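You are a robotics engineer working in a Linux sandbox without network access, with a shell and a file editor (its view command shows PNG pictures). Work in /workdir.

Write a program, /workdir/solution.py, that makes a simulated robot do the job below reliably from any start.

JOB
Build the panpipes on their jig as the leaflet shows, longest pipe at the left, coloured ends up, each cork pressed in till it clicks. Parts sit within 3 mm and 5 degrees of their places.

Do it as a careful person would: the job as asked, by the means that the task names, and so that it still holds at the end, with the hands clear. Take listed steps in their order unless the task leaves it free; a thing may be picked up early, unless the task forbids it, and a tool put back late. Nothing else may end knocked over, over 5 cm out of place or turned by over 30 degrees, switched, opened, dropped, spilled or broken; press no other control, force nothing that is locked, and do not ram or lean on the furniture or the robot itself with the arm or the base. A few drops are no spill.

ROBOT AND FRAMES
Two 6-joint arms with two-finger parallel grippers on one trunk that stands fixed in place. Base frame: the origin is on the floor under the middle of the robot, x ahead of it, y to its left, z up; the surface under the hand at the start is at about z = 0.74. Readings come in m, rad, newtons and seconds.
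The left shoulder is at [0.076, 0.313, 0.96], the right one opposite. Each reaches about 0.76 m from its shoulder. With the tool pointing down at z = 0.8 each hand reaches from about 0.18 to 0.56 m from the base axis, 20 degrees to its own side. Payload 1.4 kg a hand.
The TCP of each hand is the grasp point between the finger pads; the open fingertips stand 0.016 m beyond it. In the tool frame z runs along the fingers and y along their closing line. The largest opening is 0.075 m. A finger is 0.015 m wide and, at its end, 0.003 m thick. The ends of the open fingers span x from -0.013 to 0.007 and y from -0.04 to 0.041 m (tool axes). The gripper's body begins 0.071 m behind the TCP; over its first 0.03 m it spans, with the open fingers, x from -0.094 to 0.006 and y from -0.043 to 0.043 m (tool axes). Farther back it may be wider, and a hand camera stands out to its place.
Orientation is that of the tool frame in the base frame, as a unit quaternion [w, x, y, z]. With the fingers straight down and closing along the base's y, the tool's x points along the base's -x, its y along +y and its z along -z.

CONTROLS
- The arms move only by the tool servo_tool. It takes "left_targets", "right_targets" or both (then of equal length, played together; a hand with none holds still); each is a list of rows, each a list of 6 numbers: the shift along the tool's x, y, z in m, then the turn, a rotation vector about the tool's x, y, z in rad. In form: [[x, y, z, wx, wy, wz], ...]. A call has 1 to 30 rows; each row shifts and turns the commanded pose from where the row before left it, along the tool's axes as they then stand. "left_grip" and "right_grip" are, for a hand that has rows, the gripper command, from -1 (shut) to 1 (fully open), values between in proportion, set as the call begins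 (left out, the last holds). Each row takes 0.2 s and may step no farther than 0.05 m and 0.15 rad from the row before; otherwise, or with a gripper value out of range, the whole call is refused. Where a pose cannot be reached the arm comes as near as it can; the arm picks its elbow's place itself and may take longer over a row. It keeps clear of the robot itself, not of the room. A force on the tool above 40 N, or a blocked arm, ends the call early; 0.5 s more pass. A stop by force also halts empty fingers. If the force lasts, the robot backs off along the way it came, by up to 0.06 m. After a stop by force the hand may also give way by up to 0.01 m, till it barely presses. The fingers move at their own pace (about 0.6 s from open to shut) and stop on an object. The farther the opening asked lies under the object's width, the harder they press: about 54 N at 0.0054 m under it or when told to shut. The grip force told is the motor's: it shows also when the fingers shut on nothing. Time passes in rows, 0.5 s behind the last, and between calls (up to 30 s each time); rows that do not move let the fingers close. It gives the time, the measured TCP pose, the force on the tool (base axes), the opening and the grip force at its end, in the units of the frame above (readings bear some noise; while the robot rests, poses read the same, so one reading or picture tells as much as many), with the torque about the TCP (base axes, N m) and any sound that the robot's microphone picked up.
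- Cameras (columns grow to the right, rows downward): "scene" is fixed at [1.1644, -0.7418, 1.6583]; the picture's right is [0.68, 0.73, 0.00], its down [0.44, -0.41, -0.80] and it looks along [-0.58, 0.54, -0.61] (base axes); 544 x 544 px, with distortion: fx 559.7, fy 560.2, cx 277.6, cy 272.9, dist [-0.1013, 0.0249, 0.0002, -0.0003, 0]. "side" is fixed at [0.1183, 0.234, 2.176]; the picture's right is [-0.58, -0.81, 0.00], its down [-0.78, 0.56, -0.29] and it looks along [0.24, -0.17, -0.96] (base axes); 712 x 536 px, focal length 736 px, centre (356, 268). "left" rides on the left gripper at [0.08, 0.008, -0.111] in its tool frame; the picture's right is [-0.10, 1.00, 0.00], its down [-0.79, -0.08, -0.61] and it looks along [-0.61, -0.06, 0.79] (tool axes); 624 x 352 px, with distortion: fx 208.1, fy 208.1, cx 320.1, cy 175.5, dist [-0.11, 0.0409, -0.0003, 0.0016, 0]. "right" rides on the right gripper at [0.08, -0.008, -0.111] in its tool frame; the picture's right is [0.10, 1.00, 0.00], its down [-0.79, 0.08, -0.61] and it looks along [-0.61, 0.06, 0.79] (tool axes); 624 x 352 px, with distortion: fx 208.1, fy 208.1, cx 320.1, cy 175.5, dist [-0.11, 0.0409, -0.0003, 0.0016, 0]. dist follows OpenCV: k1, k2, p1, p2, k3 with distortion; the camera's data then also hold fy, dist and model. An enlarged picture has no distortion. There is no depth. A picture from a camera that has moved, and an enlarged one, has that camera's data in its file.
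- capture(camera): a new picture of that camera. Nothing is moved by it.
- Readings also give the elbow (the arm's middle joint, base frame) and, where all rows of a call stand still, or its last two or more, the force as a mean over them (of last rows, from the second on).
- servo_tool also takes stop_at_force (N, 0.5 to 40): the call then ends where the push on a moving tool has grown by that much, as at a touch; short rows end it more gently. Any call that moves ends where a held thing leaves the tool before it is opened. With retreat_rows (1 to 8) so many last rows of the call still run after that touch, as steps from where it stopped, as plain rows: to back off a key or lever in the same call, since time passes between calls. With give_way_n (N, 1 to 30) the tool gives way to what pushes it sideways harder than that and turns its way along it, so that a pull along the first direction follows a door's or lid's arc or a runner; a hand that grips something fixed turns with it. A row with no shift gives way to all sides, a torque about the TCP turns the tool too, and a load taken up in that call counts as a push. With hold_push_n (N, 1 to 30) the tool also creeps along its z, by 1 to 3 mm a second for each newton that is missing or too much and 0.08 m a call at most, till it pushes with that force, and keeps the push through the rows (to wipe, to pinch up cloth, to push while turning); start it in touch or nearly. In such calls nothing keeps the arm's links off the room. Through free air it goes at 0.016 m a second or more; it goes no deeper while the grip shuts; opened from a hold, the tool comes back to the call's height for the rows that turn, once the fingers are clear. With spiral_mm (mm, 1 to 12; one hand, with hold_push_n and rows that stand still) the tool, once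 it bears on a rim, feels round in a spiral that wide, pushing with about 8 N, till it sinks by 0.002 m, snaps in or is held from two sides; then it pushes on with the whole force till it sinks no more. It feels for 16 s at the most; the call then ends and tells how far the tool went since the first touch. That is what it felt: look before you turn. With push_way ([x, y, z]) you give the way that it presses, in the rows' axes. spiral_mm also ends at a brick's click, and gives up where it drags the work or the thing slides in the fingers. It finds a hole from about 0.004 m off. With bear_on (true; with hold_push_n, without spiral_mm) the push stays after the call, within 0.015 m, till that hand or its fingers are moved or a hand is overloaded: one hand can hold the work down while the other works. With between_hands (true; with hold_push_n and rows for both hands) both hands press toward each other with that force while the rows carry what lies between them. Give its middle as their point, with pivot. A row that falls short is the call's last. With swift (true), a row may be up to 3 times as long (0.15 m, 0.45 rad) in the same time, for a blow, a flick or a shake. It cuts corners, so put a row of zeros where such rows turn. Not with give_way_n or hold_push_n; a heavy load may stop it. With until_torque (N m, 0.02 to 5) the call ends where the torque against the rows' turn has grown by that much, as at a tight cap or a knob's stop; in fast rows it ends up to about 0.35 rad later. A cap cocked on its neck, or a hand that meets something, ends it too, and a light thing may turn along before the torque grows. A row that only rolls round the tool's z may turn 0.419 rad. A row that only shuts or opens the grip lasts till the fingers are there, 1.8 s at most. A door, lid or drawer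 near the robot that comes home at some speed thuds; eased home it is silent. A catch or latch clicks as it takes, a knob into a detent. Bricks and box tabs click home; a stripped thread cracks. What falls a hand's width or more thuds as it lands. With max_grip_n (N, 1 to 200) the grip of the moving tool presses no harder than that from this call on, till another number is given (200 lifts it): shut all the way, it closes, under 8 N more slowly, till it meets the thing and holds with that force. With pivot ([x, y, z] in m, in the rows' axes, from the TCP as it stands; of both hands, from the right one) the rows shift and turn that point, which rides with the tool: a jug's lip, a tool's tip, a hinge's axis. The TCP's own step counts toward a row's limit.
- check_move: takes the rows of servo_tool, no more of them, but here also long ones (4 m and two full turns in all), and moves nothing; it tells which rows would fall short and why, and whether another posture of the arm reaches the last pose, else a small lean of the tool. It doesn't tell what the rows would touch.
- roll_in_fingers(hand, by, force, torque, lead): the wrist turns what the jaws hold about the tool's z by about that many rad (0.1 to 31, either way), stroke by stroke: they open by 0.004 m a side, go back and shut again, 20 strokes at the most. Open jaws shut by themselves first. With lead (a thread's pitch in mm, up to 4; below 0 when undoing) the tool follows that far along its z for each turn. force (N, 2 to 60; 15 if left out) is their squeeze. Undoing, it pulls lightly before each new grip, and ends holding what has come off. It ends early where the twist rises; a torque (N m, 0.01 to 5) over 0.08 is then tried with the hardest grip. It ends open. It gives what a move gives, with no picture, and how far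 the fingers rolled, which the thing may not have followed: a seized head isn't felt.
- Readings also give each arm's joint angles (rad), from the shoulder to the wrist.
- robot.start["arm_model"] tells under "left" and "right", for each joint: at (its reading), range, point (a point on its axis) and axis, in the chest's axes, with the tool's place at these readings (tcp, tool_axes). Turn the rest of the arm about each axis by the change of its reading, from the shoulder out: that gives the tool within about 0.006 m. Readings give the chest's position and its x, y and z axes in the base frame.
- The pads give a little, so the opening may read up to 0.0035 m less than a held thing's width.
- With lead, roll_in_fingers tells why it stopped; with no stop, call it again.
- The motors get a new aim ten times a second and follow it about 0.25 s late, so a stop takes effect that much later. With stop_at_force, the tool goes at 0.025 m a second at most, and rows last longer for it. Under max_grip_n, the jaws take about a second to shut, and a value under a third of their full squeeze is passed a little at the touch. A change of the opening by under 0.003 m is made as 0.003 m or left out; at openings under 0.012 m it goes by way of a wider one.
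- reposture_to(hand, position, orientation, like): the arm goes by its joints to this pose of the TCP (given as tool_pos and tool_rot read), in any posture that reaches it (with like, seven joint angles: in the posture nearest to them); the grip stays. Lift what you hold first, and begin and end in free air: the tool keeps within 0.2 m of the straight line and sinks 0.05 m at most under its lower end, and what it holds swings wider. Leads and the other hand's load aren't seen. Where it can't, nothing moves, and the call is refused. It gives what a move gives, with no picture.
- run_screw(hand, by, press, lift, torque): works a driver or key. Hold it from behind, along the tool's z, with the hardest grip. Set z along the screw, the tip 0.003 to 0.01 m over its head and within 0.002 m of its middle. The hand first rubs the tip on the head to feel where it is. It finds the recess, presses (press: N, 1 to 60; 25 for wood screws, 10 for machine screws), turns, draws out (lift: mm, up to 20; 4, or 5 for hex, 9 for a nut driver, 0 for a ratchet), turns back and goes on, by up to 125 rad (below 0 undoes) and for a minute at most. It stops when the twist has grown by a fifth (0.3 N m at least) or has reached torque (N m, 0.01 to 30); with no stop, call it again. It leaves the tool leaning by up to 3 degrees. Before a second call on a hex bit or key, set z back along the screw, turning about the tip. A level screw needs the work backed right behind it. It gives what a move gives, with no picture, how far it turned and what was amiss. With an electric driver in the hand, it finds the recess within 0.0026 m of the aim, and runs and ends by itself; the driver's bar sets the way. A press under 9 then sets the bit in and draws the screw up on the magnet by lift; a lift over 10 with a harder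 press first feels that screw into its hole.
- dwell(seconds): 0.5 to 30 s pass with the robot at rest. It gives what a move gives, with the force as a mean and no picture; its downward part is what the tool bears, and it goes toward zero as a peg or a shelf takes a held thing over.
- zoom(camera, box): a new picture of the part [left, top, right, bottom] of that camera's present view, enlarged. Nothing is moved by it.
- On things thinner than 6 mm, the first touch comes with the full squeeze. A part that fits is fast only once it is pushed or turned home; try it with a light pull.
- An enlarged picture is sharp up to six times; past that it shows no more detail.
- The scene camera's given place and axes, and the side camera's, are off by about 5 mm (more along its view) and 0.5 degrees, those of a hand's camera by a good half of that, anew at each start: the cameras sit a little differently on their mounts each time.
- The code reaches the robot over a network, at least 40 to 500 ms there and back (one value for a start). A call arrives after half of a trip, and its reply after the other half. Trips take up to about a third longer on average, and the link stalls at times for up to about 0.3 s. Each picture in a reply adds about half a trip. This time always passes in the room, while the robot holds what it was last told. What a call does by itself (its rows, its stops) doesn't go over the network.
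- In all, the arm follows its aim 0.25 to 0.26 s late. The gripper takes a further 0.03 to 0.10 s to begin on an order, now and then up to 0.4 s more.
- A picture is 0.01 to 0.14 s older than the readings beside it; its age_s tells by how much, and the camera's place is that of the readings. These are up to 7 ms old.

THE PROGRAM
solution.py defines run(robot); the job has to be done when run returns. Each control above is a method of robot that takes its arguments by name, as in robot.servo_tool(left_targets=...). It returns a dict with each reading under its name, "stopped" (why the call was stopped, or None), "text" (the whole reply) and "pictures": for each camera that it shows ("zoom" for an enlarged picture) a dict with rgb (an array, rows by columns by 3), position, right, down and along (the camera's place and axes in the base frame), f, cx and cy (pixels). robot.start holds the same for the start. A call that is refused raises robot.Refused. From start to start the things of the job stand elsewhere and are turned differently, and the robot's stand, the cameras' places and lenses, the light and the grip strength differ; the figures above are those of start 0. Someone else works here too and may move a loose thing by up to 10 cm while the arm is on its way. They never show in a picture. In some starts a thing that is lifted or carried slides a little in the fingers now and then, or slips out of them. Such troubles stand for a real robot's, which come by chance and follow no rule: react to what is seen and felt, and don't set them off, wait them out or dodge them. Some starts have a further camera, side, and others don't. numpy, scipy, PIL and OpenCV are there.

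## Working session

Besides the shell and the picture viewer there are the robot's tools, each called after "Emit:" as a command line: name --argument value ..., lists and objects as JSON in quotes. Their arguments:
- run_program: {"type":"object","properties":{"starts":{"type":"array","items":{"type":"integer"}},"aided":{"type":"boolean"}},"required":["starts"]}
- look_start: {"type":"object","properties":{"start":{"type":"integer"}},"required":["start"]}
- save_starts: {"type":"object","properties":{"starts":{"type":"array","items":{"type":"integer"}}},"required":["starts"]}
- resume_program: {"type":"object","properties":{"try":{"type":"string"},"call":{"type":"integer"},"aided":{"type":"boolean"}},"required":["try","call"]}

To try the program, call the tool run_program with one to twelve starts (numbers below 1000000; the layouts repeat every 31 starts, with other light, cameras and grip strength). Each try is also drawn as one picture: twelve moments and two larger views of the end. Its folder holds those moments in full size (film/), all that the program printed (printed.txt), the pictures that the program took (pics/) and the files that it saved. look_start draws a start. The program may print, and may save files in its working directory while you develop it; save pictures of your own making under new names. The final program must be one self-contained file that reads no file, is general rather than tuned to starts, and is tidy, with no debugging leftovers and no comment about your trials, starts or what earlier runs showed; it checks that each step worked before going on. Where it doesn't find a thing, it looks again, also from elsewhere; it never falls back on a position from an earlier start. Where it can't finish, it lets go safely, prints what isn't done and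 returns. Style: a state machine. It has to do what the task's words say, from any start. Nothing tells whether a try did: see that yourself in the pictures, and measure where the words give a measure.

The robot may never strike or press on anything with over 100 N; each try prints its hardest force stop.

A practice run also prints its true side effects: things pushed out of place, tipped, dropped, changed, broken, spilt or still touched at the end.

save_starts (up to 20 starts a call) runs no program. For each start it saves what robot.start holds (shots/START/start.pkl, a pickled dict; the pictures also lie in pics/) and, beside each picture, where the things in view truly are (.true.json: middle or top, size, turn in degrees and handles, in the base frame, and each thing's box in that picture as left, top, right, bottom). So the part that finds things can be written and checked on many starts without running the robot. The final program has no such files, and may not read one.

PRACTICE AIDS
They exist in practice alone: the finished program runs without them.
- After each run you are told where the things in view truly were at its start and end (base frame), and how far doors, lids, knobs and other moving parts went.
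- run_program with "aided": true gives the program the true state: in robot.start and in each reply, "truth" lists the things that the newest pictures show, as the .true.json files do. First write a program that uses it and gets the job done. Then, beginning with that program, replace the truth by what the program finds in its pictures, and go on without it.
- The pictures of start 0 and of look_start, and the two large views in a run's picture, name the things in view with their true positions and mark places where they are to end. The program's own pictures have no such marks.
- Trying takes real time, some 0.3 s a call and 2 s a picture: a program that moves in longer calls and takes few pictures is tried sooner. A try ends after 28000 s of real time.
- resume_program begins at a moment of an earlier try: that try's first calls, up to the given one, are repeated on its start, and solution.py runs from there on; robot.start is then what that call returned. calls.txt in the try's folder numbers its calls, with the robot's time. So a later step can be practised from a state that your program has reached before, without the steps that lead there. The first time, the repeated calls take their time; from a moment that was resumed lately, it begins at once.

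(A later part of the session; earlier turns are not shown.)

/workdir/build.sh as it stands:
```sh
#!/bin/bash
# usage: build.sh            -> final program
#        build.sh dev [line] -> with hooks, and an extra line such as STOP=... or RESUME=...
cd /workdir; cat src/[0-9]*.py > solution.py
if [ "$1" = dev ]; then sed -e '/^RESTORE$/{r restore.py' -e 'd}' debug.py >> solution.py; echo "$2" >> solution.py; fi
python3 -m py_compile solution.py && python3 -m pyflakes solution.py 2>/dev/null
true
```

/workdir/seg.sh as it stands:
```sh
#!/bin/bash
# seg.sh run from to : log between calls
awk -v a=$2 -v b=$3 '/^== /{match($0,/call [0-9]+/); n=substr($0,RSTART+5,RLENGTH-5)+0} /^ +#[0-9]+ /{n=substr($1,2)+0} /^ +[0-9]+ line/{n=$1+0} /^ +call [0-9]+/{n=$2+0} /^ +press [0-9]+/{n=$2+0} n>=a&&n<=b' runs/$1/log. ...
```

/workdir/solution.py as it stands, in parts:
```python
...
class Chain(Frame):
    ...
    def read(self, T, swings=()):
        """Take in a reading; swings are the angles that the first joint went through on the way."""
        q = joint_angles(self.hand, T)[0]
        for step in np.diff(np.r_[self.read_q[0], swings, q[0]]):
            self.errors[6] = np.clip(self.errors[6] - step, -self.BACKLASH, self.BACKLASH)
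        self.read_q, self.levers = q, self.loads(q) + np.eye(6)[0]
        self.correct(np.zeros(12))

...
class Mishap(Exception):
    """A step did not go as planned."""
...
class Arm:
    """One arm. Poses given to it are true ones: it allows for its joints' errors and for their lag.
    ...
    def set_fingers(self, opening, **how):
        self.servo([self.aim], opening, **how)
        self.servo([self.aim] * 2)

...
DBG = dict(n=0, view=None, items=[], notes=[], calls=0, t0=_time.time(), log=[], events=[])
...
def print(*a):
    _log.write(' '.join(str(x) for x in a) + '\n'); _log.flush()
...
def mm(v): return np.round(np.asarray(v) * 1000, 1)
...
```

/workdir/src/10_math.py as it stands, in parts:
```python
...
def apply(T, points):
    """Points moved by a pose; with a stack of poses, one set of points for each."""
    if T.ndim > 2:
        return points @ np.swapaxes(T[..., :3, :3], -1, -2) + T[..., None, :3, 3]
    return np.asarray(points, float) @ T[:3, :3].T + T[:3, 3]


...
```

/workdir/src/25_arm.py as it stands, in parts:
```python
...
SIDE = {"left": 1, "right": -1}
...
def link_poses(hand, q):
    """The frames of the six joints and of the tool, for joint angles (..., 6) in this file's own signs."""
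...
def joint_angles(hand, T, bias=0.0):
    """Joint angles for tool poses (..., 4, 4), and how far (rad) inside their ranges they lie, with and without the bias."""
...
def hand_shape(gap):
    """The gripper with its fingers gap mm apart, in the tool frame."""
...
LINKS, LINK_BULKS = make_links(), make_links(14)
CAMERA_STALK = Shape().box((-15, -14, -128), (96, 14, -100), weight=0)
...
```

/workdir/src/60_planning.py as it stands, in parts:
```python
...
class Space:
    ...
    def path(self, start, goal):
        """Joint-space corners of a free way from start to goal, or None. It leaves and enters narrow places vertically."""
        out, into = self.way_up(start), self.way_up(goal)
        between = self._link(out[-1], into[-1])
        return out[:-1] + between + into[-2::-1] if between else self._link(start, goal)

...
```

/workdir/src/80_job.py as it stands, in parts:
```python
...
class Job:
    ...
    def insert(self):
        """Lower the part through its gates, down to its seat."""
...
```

```bash
cd /workdir; cat > drophook.py <<'E'
def _drop(names):
    follow = Arm.follow; rng = []
    def follow2(self, qs, **k):
        job = DBG['job']
        if job.state == 'carry' and self.load and self.load.name in names and len(qs) > 3:
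            names.remove(self.load.name); rng.append(np.random.default_rng(int(self.read[0, 3] * 1e6)))
            follow(self, qs[:rng[-1].integers(1, len(qs))], **k)
            print('DROP', self.load.name, 'at', mm(self.load.middle))
            self.set_fingers(45, max_grip_n=200); self.set_fingers(0)
            raise Mishap('test drop ' + self.load.name)
        return follow(self, qs, **k)
    Arm.follow = follow2
E
./build.sh dev "$(cat drophook.py)
_drop(['plain band', 'pipe 4', 'pipe 2'])
STOP=lambda job: job.world.pipes[1].placed and job.state == 'choose'"; tail -3 solution.py
```

```text
    Arm.follow = follow2
_drop(['plain band', 'pipe 4', 'pipe 2'])
STOP=lambda job: job.world.pipes[1].placed and job.state == 'choose'
```

Emit:
run_program --starts '[19,21,24,25,26,27]'

```text
start 19: the program ran to its end; ended at 683 s after 222 calls; force stops 0; side effects: none; picture: runs/034_start19/film.png
truly, at the start (base frame, m): plain band middle [0.569, 0.024, 0.748], turned -95.0 degrees; strap band middle [0.651, -0.016, 0.748], turned -108.0 degrees; cane pipe middle [0.472, 0.356, 0.838], turned -89.0 degrees; cane pipe middle [0.474, 0.304, 0.829], turned -89.0 degrees; cane pipe middle [0.471, 0.408, 0.821], turned -89.0 degrees; cane pipe middle [0.419, 0.407, 0.81], turned -89.0 degrees; cane pipe middle [0.422, 0.303, 0.804], turned -89.0 degrees; cane pipe middle [0.368, 0.354, 0.797], turned -89.0 degrees; cane pipe middle [0.37, 0.302, 0.792], turned -89.0 degrees; cane pipe middle [0.367, 0.406, 0.788], turned -89.0 degrees; tuning cork middle [0.388, -0.026, 0.749], turned 10.0 degrees; tuning cork middle [0.457, -0.218, 0.76], turned -73.0 degrees; tuning cork middle [0.382, -0.199, 0.749], turned -25.0 degrees;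 tuning cork middle [0.51, -0.062, 0.749], turned -156.0 degrees; tuning cork middle [0.515, -0.249, 0.76], turned -73.0 degrees; tuning cork middle [0.533, -0.146, 0.76], turned -73.0 degrees
truly, at the end (base frame, m): plain band middle [0.53, 0.066, 0.753], turned -89.0 degrees; strap band middle [0.651, -0.016, 0.748], turned -108.0 degrees; cane pipe middle [0.472, 0.356, 0.838], turned -89.0 degrees; cane pipe middle [0.474, 0.304, 0.829], turned -89.0 degrees; cane pipe middle [0.471, 0.408, 0.821], turned -89.0 degrees; cane pipe middle [0.419, 0.407, 0.81], turned -89.0 degrees; cane pipe middle [0.422, 0.303, 0.804], turned -89.0 degrees; cane pipe middle [0.368, 0.354, 0.797], turned -89.0 degrees; cane pipe middle [0.37, 0.302, 0.792], turned -89.0 degrees; cane pipe middle [0.367, 0.406, 0.788], turned -89.0 degrees; tuning cork middle [0.388, -0.026, 0.749], turned 10.0 degrees; tuning cork middle [0.457, -0.218, 0.76], turned -73.0 degrees; tuning cork middle [0.382, -0.199, 0.749], turned -25.0 degrees; tuning cork middle [0.51, -0.062, 0.749], turned -156.0 degrees; tuning cork middle [0.515, -0.249, 0.76], turned -73.0 degrees; tuning cork middle [0.533, -0.146, 0.76], turned -73.0 degrees
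calls 222 real 596s cpu 101s mem 218/410 open 18 clicked 0 unseen []
35 carry: test drop plain band
37 search plain band
76 approach: the plain band is not where it was
76 search plain band
124 search: the right arm was stopped: stopped in row 14 (right hand): the arm was blocked; the comman
124 search plain band
221 search: the plain band is not to be found

start 21: the program ran to its end; ended at 449 s after 190 calls; force stops 0; side effects: none; picture: runs/034_start21/film.png
truly, at the start (base frame, m): plain band middle [0.602, 0.05, 0.748], turned -180.0 degrees; strap band middle [0.4, 0.137, 0.748], turned -94.0 degrees; cane pipe middle [0.571, 0.323, 0.838], turned -95.0 degrees; cane pipe middle [0.567, 0.271, 0.829], turned -95.0 degrees; cane pipe middle [0.576, 0.375, 0.821], turned -95.0 degrees; cane pipe middle [0.525, 0.38, 0.81], turned -95.0 degrees; cane pipe middle [0.515, 0.276, 0.804], turned -95.0 degrees; cane pipe middle [0.468, 0.333, 0.797], turned -95.0 degrees; cane pipe middle [0.463, 0.281, 0.792], turned -95.0 degrees; cane pipe middle [0.473, 0.385, 0.788], turned -95.0 degrees; tuning cork middle [0.393, -0.138, 0.749], turned 33.0 degrees; tuning cork middle [0.401, -0.184, 0.749], turned 79.0 degrees; tuning cork middle [0.383, -0.239, 0.749], turned 141.0 degrees; tuning cork middle [0.471, -0.085, 0.749], turned -117.0 degrees; tuning cork middle [0.467, -0.28, 0.749], turned 102.0 degrees; tuning cork middle [0.567, -0.109, 0.749], turned 77.0 degrees
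truly, at the end (base frame, m): plain band middle [0.46, 0.08, 0.778], turned 90.0 degrees; strap band middle [0.4, 0.137, 0.748], turned -94.0 degrees; cane pipe middle [0.571, 0.323, 0.838], turned -95.0 degrees; cane pipe middle [0.567, 0.271, 0.829], turned -95.0 degrees; cane pipe middle [0.576, 0.375, 0.821], turned -95.0 degrees; cane pipe middle [0.515, 0.344, 0.81], turned -94.0 degrees; cane pipe middle [0.515, 0.276, 0.804], turned -95.0 degrees; cane pipe middle [0.468, 0.333, 0.797], turned -95.0 degrees; cane pipe middle [0.463, 0.281, 0.792], turned -95.0 degrees; cane pipe middle [0.473, 0.385, 0.788], turned -95.0 degrees; tuning cork middle [0.393, -0.138, 0.749], turned 33.0 degrees; tuning cork middle [0.401, -0.184, 0.749], turned 79.0 degrees; tuning cork middle [0.383, -0.239, 0.749], turned 141.0 degrees; tuning cork middle [0.471, -0.085, 0.749], turned -117.0 degrees; tuning cork middle [0.467, -0.28, 0.749], turned 102.0 degrees; tuning cork middle [0.567, -0.109, 0.749], turned 77.0 degrees
calls 190 real 429s cpu 61s mem 207/540 open 17 clicked 0 unseen []
28 carry: test drop plain band
30 search plain band
93 carry: test drop pipe 4
95 search pipe 4
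189 search: the pipe 4 is not to be found

start 24: the program ran to its end; ended at 1249 s after 439 calls; force stops 0; side effects: none; picture: runs/034_start24/film.png
truly, at the start (base frame, m): plain band middle [0.545, 0.064, 0.748], turned -90.0 degrees; strap band middle [0.617, 0.048, 0.748], turned 81.0 degrees; cane pipe middle [0.548, 0.327, 0.838], turned -82.0 degrees; cane pipe middle [0.555, 0.276, 0.829], turned -82.0 degrees; cane pipe middle [0.54, 0.379, 0.821], turned -82.0 degrees; cane pipe middle [0.489, 0.372, 0.81], turned -82.0 degrees; cane pipe middle [0.503, 0.269, 0.804], turned -82.0 degrees; cane pipe middle [0.445, 0.313, 0.797], turned -82.0 degrees; cane pipe middle [0.452, 0.261, 0.792], turned -82.0 degrees; cane pipe middle [0.437, 0.364, 0.788], turned -82.0 degrees; tuning cork middle [0.378, -0.121, 0.749], turned 45.0 degrees; tuning cork middle [0.384, -0.168, 0.749], turned -49.0 degrees; tuning cork middle [0.432, -0.281, 0.749], turned -115.0 degrees; tuning cork middle [0.484, -0.136, 0.76], turned -88.0 degrees; tuning cork middle [0.47, -0.304, 0.749], turned -122.0 degrees; tuning cork middle [0.52, -0.106, 0.749], turned 91.0 degrees
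truly, at the end (base frame, m): plain band middle [0.46, 0.08, 0.778], turned -90.0 degrees; strap band middle [0.617, 0.048, 0.748], turned 81.0 degrees; cane pipe middle [0.548, 0.327, 0.838], turned -82.0 degrees; cane pipe middle [0.555, 0.276, 0.829], turned -82.0 degrees; cane pipe middle [0.54, 0.379, 0.821], turned -82.0 degrees; cane pipe middle [0.507, 0.323, 0.81], turned -81.0 degrees; cane pipe middle [0.503, 0.269, 0.804], turned -82.0 degrees; cane pipe middle [0.445, 0.313, 0.797], turned -82.0 degrees; cane pipe middle [0.452, 0.261, 0.792], turned -82.0 degrees; cane pipe middle [0.437, 0.364, 0.788], turned -82.0 degrees; tuning cork middle [0.378, -0.121, 0.749], turned 45.0 degrees; tuning cork middle [0.384, -0.168, 0.749], turned -49.0 degrees; tuning cork middle [0.432, -0.281, 0.749], turned -115.0 degrees; tuning cork middle [0.484, -0.136, 0.76], turned -88.0 degrees; tuning cork middle [0.47, -0.304, 0.749], turned -122.0 degrees; tuning cork middle [0.52, -0.106, 0.749], turned 91.0 degrees
calls 439 real 1099s cpu 168s mem 195/440 open 17 clicked 0 unseen []
30 carry: test drop plain band
32 search plain band
102 carry: test drop pipe 4
104 search pipe 4
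126 choose: no hand can take the pipe 4
128 search pipe 4
168 choose: no hand can take the pipe 4
171 search pipe 4
195 approach: the pipe 4 is not where it was
195 search pipe 4
227 approach: the pipe 4 is not where it was
227 search pipe 4
281 approach: the pipe 4 is not where it was
281 search pipe 4

start 25: the program ran to its end; ended at 782 s after 249 calls; force stops 0; side effects: none; picture: runs/034_start25/film.png
truly, at the start (base frame, m): plain band middle [0.545, -0.038, 0.748], turned -88.0 degrees; strap band middle [0.645, -0.031, 0.748], turned 101.0 degrees; cane pipe middle [0.554, 0.26, 0.838], turned -80.0 degrees; cane pipe middle [0.563, 0.209, 0.829], turned -80.0 degrees; cane pipe middle [0.545, 0.311, 0.821], turned -80.0 degrees; cane pipe middle [0.494, 0.302, 0.81], turned -80.0 degrees; cane pipe middle [0.512, 0.2, 0.804], turned -80.0 degrees; cane pipe middle [0.452, 0.242, 0.797], turned -80.0 degrees; cane pipe middle [0.461, 0.191, 0.792], turned -80.0 degrees; cane pipe middle [0.443, 0.293, 0.788], turned -80.0 degrees; tuning cork middle [0.406, -0.19, 0.749], turned 91.0 degrees; tuning cork middle [0.386, -0.282, 0.749], turned -89.0 degrees; tuning cork middle [0.422, -0.333, 0.749], turned -79.0 degrees; tuning cork middle [0.482, -0.161, 0.749], turned 87.0 degrees; tuning cork middle [0.49, -0.307, 0.76], turned -90.0 degrees; tuning cork middle [0.584, -0.244, 0.749], turned -89.0 degrees
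truly, at the end (base frame, m): plain band middle [0.46, -0.02, 0.778], turned -90.0 degrees; strap band middle [0.645, -0.031, 0.748], turned 101.0 degrees; cane pipe middle [0.554, 0.26, 0.838], turned -80.0 degrees; cane pipe middle [0.563, 0.209, 0.829], turned -80.0 degrees; cane pipe middle [0.545, 0.311, 0.821], turned -80.0 degrees; cane pipe middle [0.494, 0.302, 0.81], turned -80.0 degrees; cane pipe middle [0.512, 0.2, 0.804], turned -80.0 degrees; cane pipe middle [0.452, 0.242, 0.797], turned -80.0 degrees; cane pipe middle [0.461, 0.191, 0.792], turned -80.0 degrees; cane pipe middle [0.443, 0.293, 0.788], turned -80.0 degrees; tuning cork middle [0.406, -0.19, 0.749], turned 91.0 degrees; tuning cork middle [0.386, -0.282, 0.749], turned -89.0 degrees; tuning cork middle [0.422, -0.333, 0.749], turned -79.0 degrees; tuning cork middle [0.482, -0.161, 0.749], turned 87.0 degrees; tuning cork middle [0.49, -0.307, 0.76], turned -90.0 degrees; tuning cork middle [0.584, -0.244, 0.749], turned -89.0 degrees
calls 249 real 670s cpu 109s mem 225/552 open 18 clicked 0 unseen []
32 carry: test drop plain band
34 search plain band
72 approach: the plain band is not where it was
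72 search plain band
109 approach: the plain band is not where it was
109 search plain band
113 approach: the plain band is not where it was
113 search plain band
152 approach: the plain band is not where it was
152 search plain band
248 search: the plain band is not to be found

start 26: the program ran to its end; ended at 825 s after 258 calls; force stops 0; side effects: none; picture: runs/034_start26/film.png
truly, at the start (base frame, m): plain band middle [0.36, 0.169, 0.748], turned -100.0 degrees; strap band middle [0.55, 0.141, 0.748], turned 92.0 degrees; cane pipe middle [0.408, 0.415, 0.838], turned -83.0 degrees; cane pipe middle [0.415, 0.363, 0.829], turned -83.0 degrees; cane pipe middle [0.402, 0.467, 0.821], turned -83.0 degrees; cane pipe middle [0.35, 0.46, 0.81], turned -83.0 degrees; cane pipe middle [0.363, 0.357, 0.804], turned -83.0 degrees; cane pipe middle [0.305, 0.402, 0.797], turned -83.0 degrees; cane pipe middle [0.311, 0.351, 0.792], turned -83.0 degrees; cane pipe middle [0.299, 0.454, 0.788], turned -83.0 degrees; tuning cork middle [0.378, -0.009, 0.749], turned -103.0 degrees; tuning cork middle [0.387, -0.102, 0.749], turned 42.0 degrees; tuning cork middle [0.443, -0.157, 0.76], turned -90.0 degrees; tuning cork middle [0.49, -0.063, 0.76], turned -90.0 degrees; tuning cork middle [0.506, -0.19, 0.749], turned -58.0 degrees; tuning cork middle [0.589, -0.012, 0.749], turned 98.0 degrees
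truly, at the end (base frame, m): plain band middle [0.37, 0.154, 0.753], turned -116.0 degrees; strap band middle [0.55, 0.141, 0.748], turned 92.0 degrees; cane pipe middle [0.408, 0.415, 0.838], turned -83.0 degrees; cane pipe middle [0.415, 0.363, 0.829], turned -83.0 degrees; cane pipe middle [0.402, 0.467, 0.821], turned -83.0 degrees; cane pipe middle [0.35, 0.46, 0.81], turned -83.0 degrees; cane pipe middle [0.363, 0.357, 0.804], turned -83.0 degrees; cane pipe middle [0.305, 0.402, 0.797], turned -83.0 degrees; cane pipe middle [0.311, 0.351, 0.792], turned -83.0 degrees; cane pipe middle [0.299, 0.454, 0.788], turned -83.0 degrees; tuning cork middle [0.378, -0.009, 0.749], turned -103.0 degrees; tuning cork middle [0.387, -0.102, 0.749], turned 42.0 degrees; tuning cork middle [0.443, -0.157, 0.76], turned -90.0 degrees; tuning cork middle [0.49, -0.063, 0.76], turned -90.0 degrees; tuning cork middle [0.506, -0.19, 0.749], turned -58.0 degrees; tuning cork middle [0.589, -0.012, 0.749], turned 98.0 degrees
calls 258 real 721s cpu 118s mem 231/445 open 18 clicked 0 unseen []
29 carry: test drop plain band
31 search plain band
94 approach: the plain band is not where it was
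94 search plain band
163 approach: the plain band is not where it was
164 search plain band
257 search: the plain band is not to be found

start 27: the program ran to its end; ended at 296 s after 128 calls; force stops 0; side effects: none; picture: runs/034_start27/film.png
truly, at the start (base frame, m): plain band middle [0.319, 0.11, 0.748], turned 60.0 degrees; strap band middle [0.611, 0.102, 0.748], turned -103.0 degrees; cane pipe middle [0.543, 0.33, 0.838], turned -91.0 degrees; cane pipe middle [0.543, 0.278, 0.829], turned -91.0 degrees; cane pipe middle [0.544, 0.382, 0.821], turned -91.0 degrees; cane pipe middle [0.492, 0.383, 0.81], turned -91.0 degrees; cane pipe middle [0.491, 0.279, 0.804], turned -91.0 degrees; cane pipe middle [0.439, 0.332, 0.797], turned -91.0 degrees; cane pipe middle [0.439, 0.28, 0.792], turned -91.0 degrees; cane pipe middle [0.44, 0.384, 0.788], turned -91.0 degrees; tuning cork middle [0.446, -0.082, 0.749], turned -17.0 degrees; tuning cork middle [0.385, -0.176, 0.749], turned 28.0 degrees; tuning cork middle [0.443, -0.246, 0.749], turned 4.0 degrees; tuning cork middle [0.51, -0.075, 0.749], turned 61.0 degrees; tuning cork middle [0.482, -0.269, 0.749], turned -115.0 degrees; tuning cork middle [0.559, -0.076, 0.749], turned -175.0 degrees
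truly, at the end (base frame, m): plain band middle [0.46, 0.08, 0.778], turned 90.0 degrees; strap band middle [0.612, 0.102, 0.748], turned -103.0 degrees; cane pipe middle [0.543, 0.33, 0.838], turned -91.0 degrees; cane pipe middle [0.543, 0.278, 0.829], turned -91.0 degrees; cane pipe middle [0.544, 0.382, 0.821], turned -91.0 degrees; cane pipe middle [0.6, 0.168, 0.748], turned 169.0 degrees; cane pipe middle [0.491, 0.279, 0.804], turned -91.0 degrees; cane pipe middle [0.439, 0.332, 0.797], turned -91.0 degrees; cane pipe middle [0.439, 0.28, 0.792], turned -91.0 degrees; cane pipe middle [0.44, 0.384, 0.788], turned -91.0 degrees; tuning cork middle [0.446, -0.082, 0.749], turned -17.0 degrees; tuning cork middle [0.385, -0.176, 0.749], turned 28.0 degrees; tuning cork middle [0.443, -0.246, 0.749], turned 4.0 degrees; tuning cork middle [0.51, -0.075, 0.749], turned 61.0 degrees; tuning cork middle [0.482, -0.269, 0.749], turned -115.0 degrees; tuning cork middle [0.559, -0.076, 0.749], turned -175.0 degrees
calls 128 real 321s cpu 42s mem 210/309 open 17 clicked 0 unseen []
29 carry: test drop plain band
31 search plain band
98 carry: test drop pipe 4
100 search pipe 4
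102 choose: no hand can take the pipe 4
104 choose: no hand can take the pipe 4
107 choose: no hand can take the pipe 4
110 choose: no hand can take the pipe 4
112 choose: no hand can take the pipe 4
114 choose: no hand can take the pipe 4
116 choose: no hand can take the pipe 4
118 choose: no hand can take the pipe 4
120 choose: no hand can take the pipe 4
123 choose: no hand can take the pipe 4
```

```bash
cd /workdir; grep -l "left the tool\|slipped out\|thud" runs/0[12]*/log.txt runs/03[0-3]*/log.txt runs/0*/printed.txt 2>/dev/null | grep -v 034_ | tr '\n' ' '; echo; for f in runs/0[12]*/log.txt runs/03[0-3]*/log.txt; do grep -H -n "MISHAP.*left the tool\|MISHAP.*slipped out\|thud" $f | cut -c1-170; done | head -20; ./seg.sh 031_start64 760 782 130 | grep -v "jig 0\|stand 0\|block 0\|pipe . 0" | head -40
```

```text
runs/023_start23/log.txt runs/024_start9/log.txt runs/030_start60/log.txt runs/031_start64/log.txt runs/031_start70/log.txt runs/030_start60/printed.txt runs/031_start64/printed.txt runs/031_start70/printed.txt 
runs/023_start23/log.txt:2066:   call 905 TEXT ['heard: thud']
runs/024_start9/log.txt:764:   call 635 TEXT ['heard: thud']
runs/030_start60/log.txt:1679:!! MISHAP the right arm was stopped: stopped in row 6 (right hand): the held thing left the tool; the commanded pose is now the measured one
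runs/031_start64/log.txt:1635:   call 776 TEXT ['heard: thud', 'stopped in row 19 (right hand): the held thing left the tool; the commanded pose is now the measured one']
runs/031_start64/log.txt:1636:!! MISHAP the right arm was stopped: stopped in row 19 (right hand): the held thing left the tool; the commanded pose is now the measured on
runs/031_start70/log.txt:1519:!! MISHAP the left arm was stopped: stopped in row 1 (left hand): the held thing left the tool; the commanded pose is now the measured one
 #763 cork 0.84/37 [-0.2 0.2 -0.2 0.0 -0.0 0.0]
 #764 cork 0.66/57 [-0.0 -0.1 0.1 0.1 0.1 0.0]
 #763 cork 0.81/46 [-0.1 0.7 0.9 0.2 0.1 -0.0]
 #764 cork 0.64/58 [-0.2 -0.8 0.7 0.0 0.2 0.0]
 sits 1.0
== choose (call 764, 1429s)
## cork at [ 634.3 -143.9 749. ] cost 6.3 right w25 h-1/t36 -> table [351.7 -40.3 749. ] DETOUR
== approach (call 764, 1429s)
 #767 cork 0.87/75 [-0.3 0.4 -0.8 -4.0 -0.3 0.0]
 follow cork True [-0.0 0.1 -0.5 -3.7 -0.0 0.0]
 768 line err [-0.4 -0.5 -0.1] turn [-0.05 -0.17 0.08] F [-3.4 -0.8 0.2] gap 34
 #769 cork 0.85/74 [-0.1 0.3 0.0 -0.3 -0.2 0.0]
 770 line err [-0.1 -0.8 0.3] turn [-0.11 0.17 -0. ] F [-0.4 0. 0.5] gap 34
== grasp (call 770, 1440s)
 771 line err [ 0.2 -0.7 0.4] turn [-0.11 0.17 0.02] F [-0.8 -0.6 1.2] gap 34
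 774 line err [ 0. -0.1 -4.2] turn [-0.12 -0.01 0.13] F [ 0.8 0.6 -1.8] gap 22
 775 line err [-0.7 -0.3 -0.8] turn [-0.14 -0.04 0.15] F [ 2.7 0.3 -0.9] gap 22
== carry (call 775, 1448s)
 call 776 TEXT ['heard: thud', 'stopped in row 19 (right hand): the held thing left the tool; the commanded pose is now the measur
!! MISHAP the right arm was stopped: stopped in row 19 (right hand): the held thing left the tool; the commanded pose is now the m
== recover (call 776, 1453s)
== choose (call 778, 1454s)
== search (call 778, 1454s)
 #780 cork 0.38/24 BAD [0.3 0.1 0.2 -0.0 0.1 0.0]
 #780 find cork 0.93/89 
 at [431.3 -17.1 749. ] yaw 177 0.2s
== choose (call 780, 1458s)
## cork at [431.3 -17.1 749. ] cost 1.7 right w18 h-3/t40 -> pipe 8 [509.6 -44.6 833. ] 
== approach (call 780, 1459s)
 #782 cork 0.88/82 [-0.0 -0.8 -0.3 -1.3 0.5 -0.0]
```

```bash
cd /workdir; python3 - <<'E'
import glob,re
for d in sorted(glob.glob('runs/02[5-9]_*')+glob.glob('runs/03[01]_*')):
    state=None; out=[]; first=False
    try: lines=open(d+'/log.txt').readlines()
    except: continue
    for l in lines:
        if l.startswith('=='): state=l.split()[1]; call=l.split()[3]
        m=re.match(r'\s+follow (.*) (True|False) \[(.*)\]',l)
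        if m and state in('carry','insert','grasp'):
            v=[float(x) for x in m[3].split()]
            if max(map(abs,v[:3]))>3.0 and 'pipe' not in m[1] or max(map(abs,v[3:5]))>4: out.append(f"{call}{state[0]} {m[1]} {v}")
    if out: print(d[5:], len(out), '; '.join(out[:3]).replace(', ',' '))
E
```

```text
028_start9 5 605,g cork [-0.4 0.5 1.4 0.6 5.9 -0.0]; 611,c cork [0.4 -0.1 -3.7 0.4 -6.8 -0.1]; 615,i cork [-1.5 0.3 -5.6 1.7 0.5 -0.1]
030_start34 1 678,c cork [3.7 0.2 -1.1 -0.5 0.9 -0.5]
030_start38 1 364,c strap band [-0.3 -0.4 3.9 -1.3 0.3 -0.2]
030_start44 3 629,i cork [-0.1 -0.2 -17.2 -0.1 0.6 0.1]; 710,g cork [-4.1 1.0 0.1 0.7 4.9 -0.1]; 718,c cork [8.1 -1.1 0.2 -0.8 -3.0 -0.2]
030_start48 2 626,c cork [0.3 0.1 4.0 -0.7 4.2 0.1]; 643,c cork [0.1 -0.3 -2.9 0.3 -4.2 0.2]
030_start51 1 549,i cork [0.7 -0.1 0.1 -0.5 -6.2 -0.2]
030_start60 2 453,g cork [-0.4 -0.2 -3.1 -0.6 -1.8 -0.1]; 846,g cork [0.6 -0.3 -7.2 -9.5 3.1 -3.4]
031_start63 1 698,i cork [0.2 0.3 -19.4 -0.1 0.2 -1.1]
031_start68 1 596,i cork [0.2 -0.2 -17.8 0.7 -0.4 1.2]
031_start72 2 650,c cork [4.1 0.4 -0.8 -0.5 -1.7 -0.4]; 706,c cork [4.0 -0.0 0.1 -1.0 -0.1 -0.1]
031_start74 2 700,c cork [5.8 -0.7 0.1 -0.6 -1.9 -0.4]; 796,c cork [5.8 0.3 -0.0 1.1 -1.4 -0.1]
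031_start76 5 376,c strap band [-0.2 -2.6 -3.3 -0.6 -0.7 0.6]; 528,c cork [-5.2 0.7 -9.6 1.3 8.2 -3.4]; 534,c cork [3.7 -0.1 9.1 -0.5 -8.2 0.6]
031_start77 1 673,c cork [3.4 0.1 -0.9 -0.3 0.7 -0.3]
031_start78 1 355,c pipe 8 [-4.5 -5.5 0.7 -4.4 3.6 -0.4]
031_start80 1 927,c cork [1.0 -0.2 3.6 -0.1 1.0 0.2]
```

```bash
cd /workdir; ./seg.sh 031_start63 698 716 130 | grep -v "jig 0\|stand 0\|block 0\|pipe . 0" | head -34; ./seg.sh 031_start68 596 612 130 | grep "follow\|gate\|==\|sits" | head -10;  ./seg.sh 030_start44 629 648 130 | grep "follow\|gate\|==\|sits" | head -10
```

```text
 #698 cork 0.75/50 [-0.4 -0.0 0.8 0.3 0.3 -0.0]
 #698 cork 0.69/53 [3.4 0.1 -0.2 0.1 -1.7 -0.1]
 follow cork True [2.3 0.1 -0.3 0.0 -1.3 -0.0]
 gate 9: part vs seat [-1.3 -4.6 27.2] turn [-1.52 0.44 -0.26]
 holding h68/t62 watcher at [266. 57.2 938.3]
== insert (call 698, 1275s)
 699 line h=15.0 err [-0.3 -1.2 1.3] turn [-0.14 -0.22 0.04] F [ 0.3 -0.8 1.8] gap 17
 700 line h=15.0 err [ 0. -0.4 -0.6] turn [ 0.17 -0.59 0.13] F [0.6 0.4 0.7] gap 17
 #701 cork 0.84/8 BAD [-0.2 0.0 0.0 0.2 -0.1 0.0]
 #702 cork 0.73/48 [-0.1 -0.1 0.4 0.2 0.2 0.0]
 #701 cork 0.57/51 [0.1 -0.1 0.4 0.3 0.3 0.1]
 #702 cork 0.62/53 [1.1 0.1 -0.0 0.3 -0.7 -0.0]
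 gate 9: part vs seat [-0.6 -0.3 14.7] turn [-0.07 -1. 0.41]
 703 line h=11.5 err [ 0. 0.3 -0. ] turn [ 0.01 -0.29 0.19] F [-2.4 -1.7 0.1] gap 17
 704 line h=8.0 err [-0. 0.3 0.6] turn [-0.05 -0.03 0.17] F [0. 0.1 1.7] gap 17
 705 line h=5.0 err [-0.5 0.1 0.4] turn [0. 0.01 0.11] F [ 0.9 -0.1 2. ] gap 17
 #706 cork 0.59/12 BAD [-0.3 -0.3 0.2 -0.1 -0.1 0.1]
 #707 cork 0.73/48 [-0.0 -0.0 0.3 0.1 0.2 0.0]
 #706 cork 0.80/20 [0.0 -0.1 -0.0 -0.1 -0.0 0.2]
 #707 cork 0.87/32 [-0.0 -0.0 0.0 0.1 0.0 -0.9]
 follow cork True [0.2 0.3 -19.4 -0.1 0.2 -1.1]
 gate 9: part vs seat [ 0. 0.1 -13.7] turn [ 0.13 0.08 -0.94]
== release (call 707, 1286s)
 #711 cork 0.64/48 [0.1 0.0 1.2 -0.1 0.2 -0.0]
 #712 cork 0.77/58 [-0.0 -0.0 0.2 0.1 0.2 0.0]
 #711 cork 0.77/44 [-0.1 0.4 1.0 0.1 0.2 -0.0]
 #712 cork 0.59/59 [-0.1 -0.4 0.4 0.1 0.1 0.0]
 sits 0.9
== choose (call 712, 1291s)
## cork at [ 413.2 -345.8 749. ] cost 6.1 right w25 h61/t24 -> table [ 383.1 -253.5 749. ] DETOUR
== approach (call 712, 1292s)
 #715 cork 0.74/88 [-0.4 0.2 0.1 0.2 0.1 0.0]
 716 line err [-1.4 0.5 -0.6] turn [ 0.16 0.21 -0.47] F [0.3 0.1 1.4] gap 34
 gate 9: part vs seat [ 2.6 -2.4 27.2] turn [-0.49 -0.2 -0.36]
== insert (call 596, 1108s)
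 gate 9: part vs seat [ 2.3 -2.1 12.8] turn [-0.57 -0.61 -0.09]
 follow cork True [0.2 -0.2 -17.8 0.7 -0.4 1.2]
 gate 9: part vs seat [ 0.7 -0.6 -13.4] turn [-0.97 -0.73 1.29]
== release (call 607, 1122s)
 sits 0.9
== choose (call 612, 1127s)
== approach (call 612, 1128s)
 gate 9: part vs seat [ 0.2 0.7 30.8] turn [ 0.48 -0.18 -0.24]
== insert (call 629, 1207s)
 gate 9: part vs seat [ 0.1 -0.4 15. ] turn [ 0.01 -0.13 -0.2 ]
 follow cork True [-0.1 -0.2 -17.2 -0.1 0.6 0.1]
 gate 9: part vs seat [ 0.2 0.1 -13.6] turn [ 0.44 -0.16 -0.14]
== release (call 637, 1219s)
 sits 1.0
== choose (call 642, 1225s)
== approach (call 642, 1225s)
```

```bash
cd /workdir; ./seg.sh 034_start19 118 128 220 | head; python3 - <<'E'
import pickle,numpy as np
np.set_printoptions(precision=2,suppress=True,linewidth=200)
L=pickle.load(open('runs/034_start19/log.pkl','rb'))
for e in L:
    if 117<=e['n']<=127: print(e['n'],e['hand'],e['rows'],'aim',e['aim'][:3,3],'read',e['read'][:3,3],'z',e['read'][:3,2],'x',e['read'][:3,0],'q',np.array(e['joints']),'F',e['force'])
E
```

```text
 #120 jig 0.88/432 [6.1 2.4 -2.2 0.2 -0.8 0.1]
 #120 pipe stand 0.84/230 [0.7 -0.3 -0.9 -0.2 0.4 -0.3]
 #122 jig 0.89/390 [-0.6 -0.6 3.4 -0.5 -0.1 -0.3]
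 #122 pipe stand 0.82/414 [-2.3 5.5 1.4 -0.2 0.3 -0.0]
 #122 cork block 0.78/190 [-0.5 0.1 -0.4 -0.1 -0.0 0.1]
 call 124 TEXT ['the right forearm leant on something, up to 20 N', 'stopped in row 14 (right hand): the arm was blocked; the commanded pose is now the measured one']
!! MISHAP the right arm was stopped: stopped in row 14 (right hand): the arm was blocked; the commanded pose is now the measured one
== recover (call 124, 346s) mem 189/410
== choose (call 124, 346s) mem 189/410
== search (call 124, 346s) mem 189/410
118 right 20 aim [ 0.25 -0.43  1.03] read [ 0.25 -0.43  1.03] z [ 0.23 -0.1  -0.97] x [-0.93  0.27 -0.25] q [-0.58 -0.2   0.    1.78  1.31  1.53 -0.29] F [ 1.7  0.  -0.1]
119 left 18 aim [0.53 0.28 0.88] read [0.53 0.28 0.88] z [ 0.14  0.1  -0.99] x [-0.79  0.62 -0.05] q [ 0.14  0.87  0.    0.99  1.16  1.69 -0.53] F [-4.2  0.4 -0.8]
121 left 23 aim [0.3  0.48 0.89] read [0.3  0.48 0.89] z [ 0.52 -0.17 -0.84] x [-0.76  0.36 -0.54] q [-0.81 -0.02  0.    2.24  0.65  1.06 -1.16] F [-1.1 -2.9 -0.8]
123 left 12 aim [0.27 0.42 1.03] read [0.27 0.43 1.03] z [ 0.36  0.11 -0.92] x [-0.89 -0.25 -0.38] q [-0.56 -0.27  0.    1.85  1.18  1.47 -0.26] F [-1.1  0.9 -1.2]
124 right 18 aim [ 0.2  -0.5   0.84] read [ 0.2  -0.5   0.84] z [ 0.57  0.6  -0.56] x [-0.79  0.21 -0.57] q [-1.32  0.6   0.    1.89  1.32  0.8  -1.61] F [0.4 2.9 1.1]
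125 right 16 aim [ 0.25 -0.43  1.03] read [ 0.25 -0.43  1.03] z [ 0.23 -0.09 -0.97] x [-0.93  0.27 -0.24] q [-0.58 -0.2   0.    1.8   1.3   1.52 -0.29] F [ 0.1  0.5 -0.3]
126 left 21 aim [0.52 0.05 0.93] read [0.52 0.05 0.94] z [ 0.25 -0.05 -0.97] x [-0.24 -0.97 -0.02] q [0.44 0.75 0.   1.   1.14 1.64 1.76] F [0. 0. 1.]
```

```bash
cd /workdir; ls runs/034_start19/film runs/034_start19/pics | head -24 | tr '\n' ' '; grep "^12[34] " runs/034_start19/calls.txt; ls shots | tr '\n' ' '; ls shots/19 shots/19/pics; python3 - <<'E'
import cv2,glob,numpy as np
fs=sorted(glob.glob('runs/034_start19/film/*'))
a=[cv2.imread(f) for f in sorted(glob.glob('shots/19/pics/*s*e.png'))]+[cv2.imread(fs[6])]
a=[cv2.resize(i,(int(i.shape[1]*540/i.shape[0]),540)) for i in a]
cv2.imwrite('v/a.png',np.hstack(a))
E
```

```text
runs/034_start19/film: 00_0s.png 01_30s.png 02_56s.png 03_86s.png 04_120s.png 05_157s.png 06_223s.png 07_283s.png 08_356s.png 09_449s.png 10_553s.png 11_683s.png  runs/034_start19/pics: 000_left.json 000_left.png 000_right.json 000_right.png 000_scene.json 000_scene.png 000_side.json 000_side.png 004_zoom.json 123 353.0 s servo_tool
124 356.5 s servo_tool
0 1 10 11 12 13 14 15 16 17 18 19 2 20 21 22 23 24 25 26 27 28 29 3 30 4 5 6 7 8 9 shots/19:
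pics
start.pkl

shots/19/pics:
000_left.json
000_left.png
000_left.true.json
000_right.json
000_right.png
000_right.true.json
000_scene.json
000_scene.png
000_scene.true.json
000_side.json
000_side.png
000_side.true.json
```

View /workdir/v/a.png

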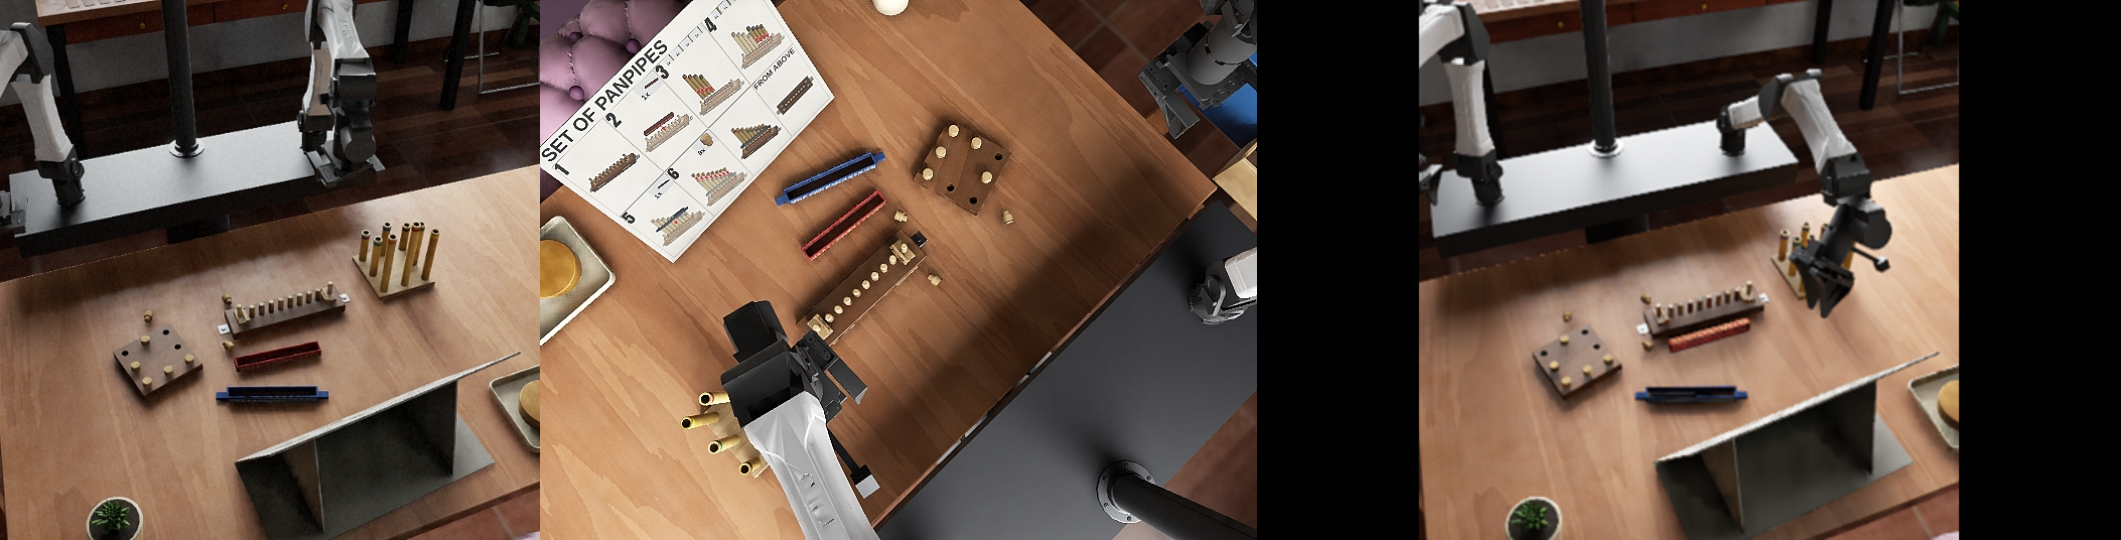

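```bash
cd /workdir; export OMP_NUM_THREADS=1; cat src/00* src/10* src/20* src/25* > /tmp/geo.py; python3 - <<'E'
import pickle,glob,numpy as np,cv2,json,sys
sys.path.insert(0,'/tmp'); from geo import *
np.set_printoptions(precision=2,suppress=True,linewidth=200)
import collections
R=collections.defaultdict(list)
for f in glob.glob('runs/03[01]_*/log.pkl'):
    for e in pickle.load(open(f,'rb')):
        q=joint_angles(e['hand'],e['true'])[0]; F=link_poses(e['hand'],q)
        pts=np.vstack([apply(F[6],np.vstack([hand_shape(27).balls[:,:3],CAMERA_STALK.balls[:,:3]]))]+[apply(F[j],s.balls[:,:3]) for j,s in LINKS.items()])
        rad=np.r_[hand_shape(27).balls[:,3],CAMERA_STALK.balls[:,3],np.concatenate([s.balls[:,3] for s in LINKS.values()])]
        k=np.argmax(np.abs(pts[:,1])+rad)
        R[e['hand'],'work' if e['state'] in('grasp','insert','press') and e['rows']<12 else 'look'].append((abs(pts[k,1])+rad[k],pts[k,0],pts[k,2],q[0]*SIDE[e['hand']],(pts[:,0]+rad).max()))
for k,v in sorted(R.items()):
    v=np.array(v); o=np.argsort(-v[:,0]); print(k,len(v),'y pct',np.percentile(v[:,0],[90,99,100]),'swing',np.percentile(v[:,3],[90,99,100]),'x',np.percentile(v[:,4],[99,100]),'worst',v[o[0],:4])
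tiles=[]
for s in range(0,30):
    st=pickle.load(open(f'shots/{s}/start.pkl','rb')); p=st['pictures']['scene']
    y,x=np.meshgrid(np.linspace(0.9,-0.9,240),np.linspace(1.0,-0.05,140)); P=np.stack([x,y,np.full_like(x,0.74)],-1)
    out=np.zeros((140,240,3),np.uint8)
    for name in ('left','right','scene','side'):
        if name not in st['pictures']: continue
        p=st['pictures'][name]; d=P-np.array(p['position']); z=np.maximum(d@np.array(p['along']),1e-3); a,b=d@np.array(p['right'])/z,d@np.array(p['down'])/z
        k=p.get('dist',[0,0]); r=np.minimum(a*a+b*b,4); g=1+k[0]*r+k[1]*r*r
        im=cv2.remap(np.asarray(p['rgb']),np.float32(a*g*p['f']+p['cx']),np.float32(b*g*p['f']+p['cy']),cv2.INTER_LINEAR); m=im.any(-1); out[m]=im[m]
    for yy in(0.6,-0.6): out[::2,int((0.9-yy)/1.8*240)]=(0,255,0)
    out[int(0.3/1.05*140),::2]=(0,255,0); out[:2]=255; out[:,:2]=255
    tiles.append(out)
cv2.imwrite('v/a.png',np.vstack([np.hstack(tiles[k:k+6]) for k in range(0,30,6)])[...,::-1])
E
```

```text
('left', 'look') 2040 y pct [0.49 0.57 0.6 ] swing [0.56 0.58 0.69] x [0.69 0.76] worst [0.6  0.59 0.96 0.46]
('left', 'work') 3407 y pct [0.39 0.55 0.59] swing [0.07 0.5  0.59] x [0.68 0.73] worst [0.59 0.47 1.05 0.55]
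('right', 'look') 2854 y pct [0.46 0.5  0.56] swing [0.23 0.57 0.58] x [0.69 0.71] worst [0.56 0.5  0.95 0.46]
('right', 'work') 4297 y pct [0.34 0.5  0.56] swing [-0.13  0.33  0.46] x [0.68 0.71] worst [0.56 0.5  0.98 0.46]
```

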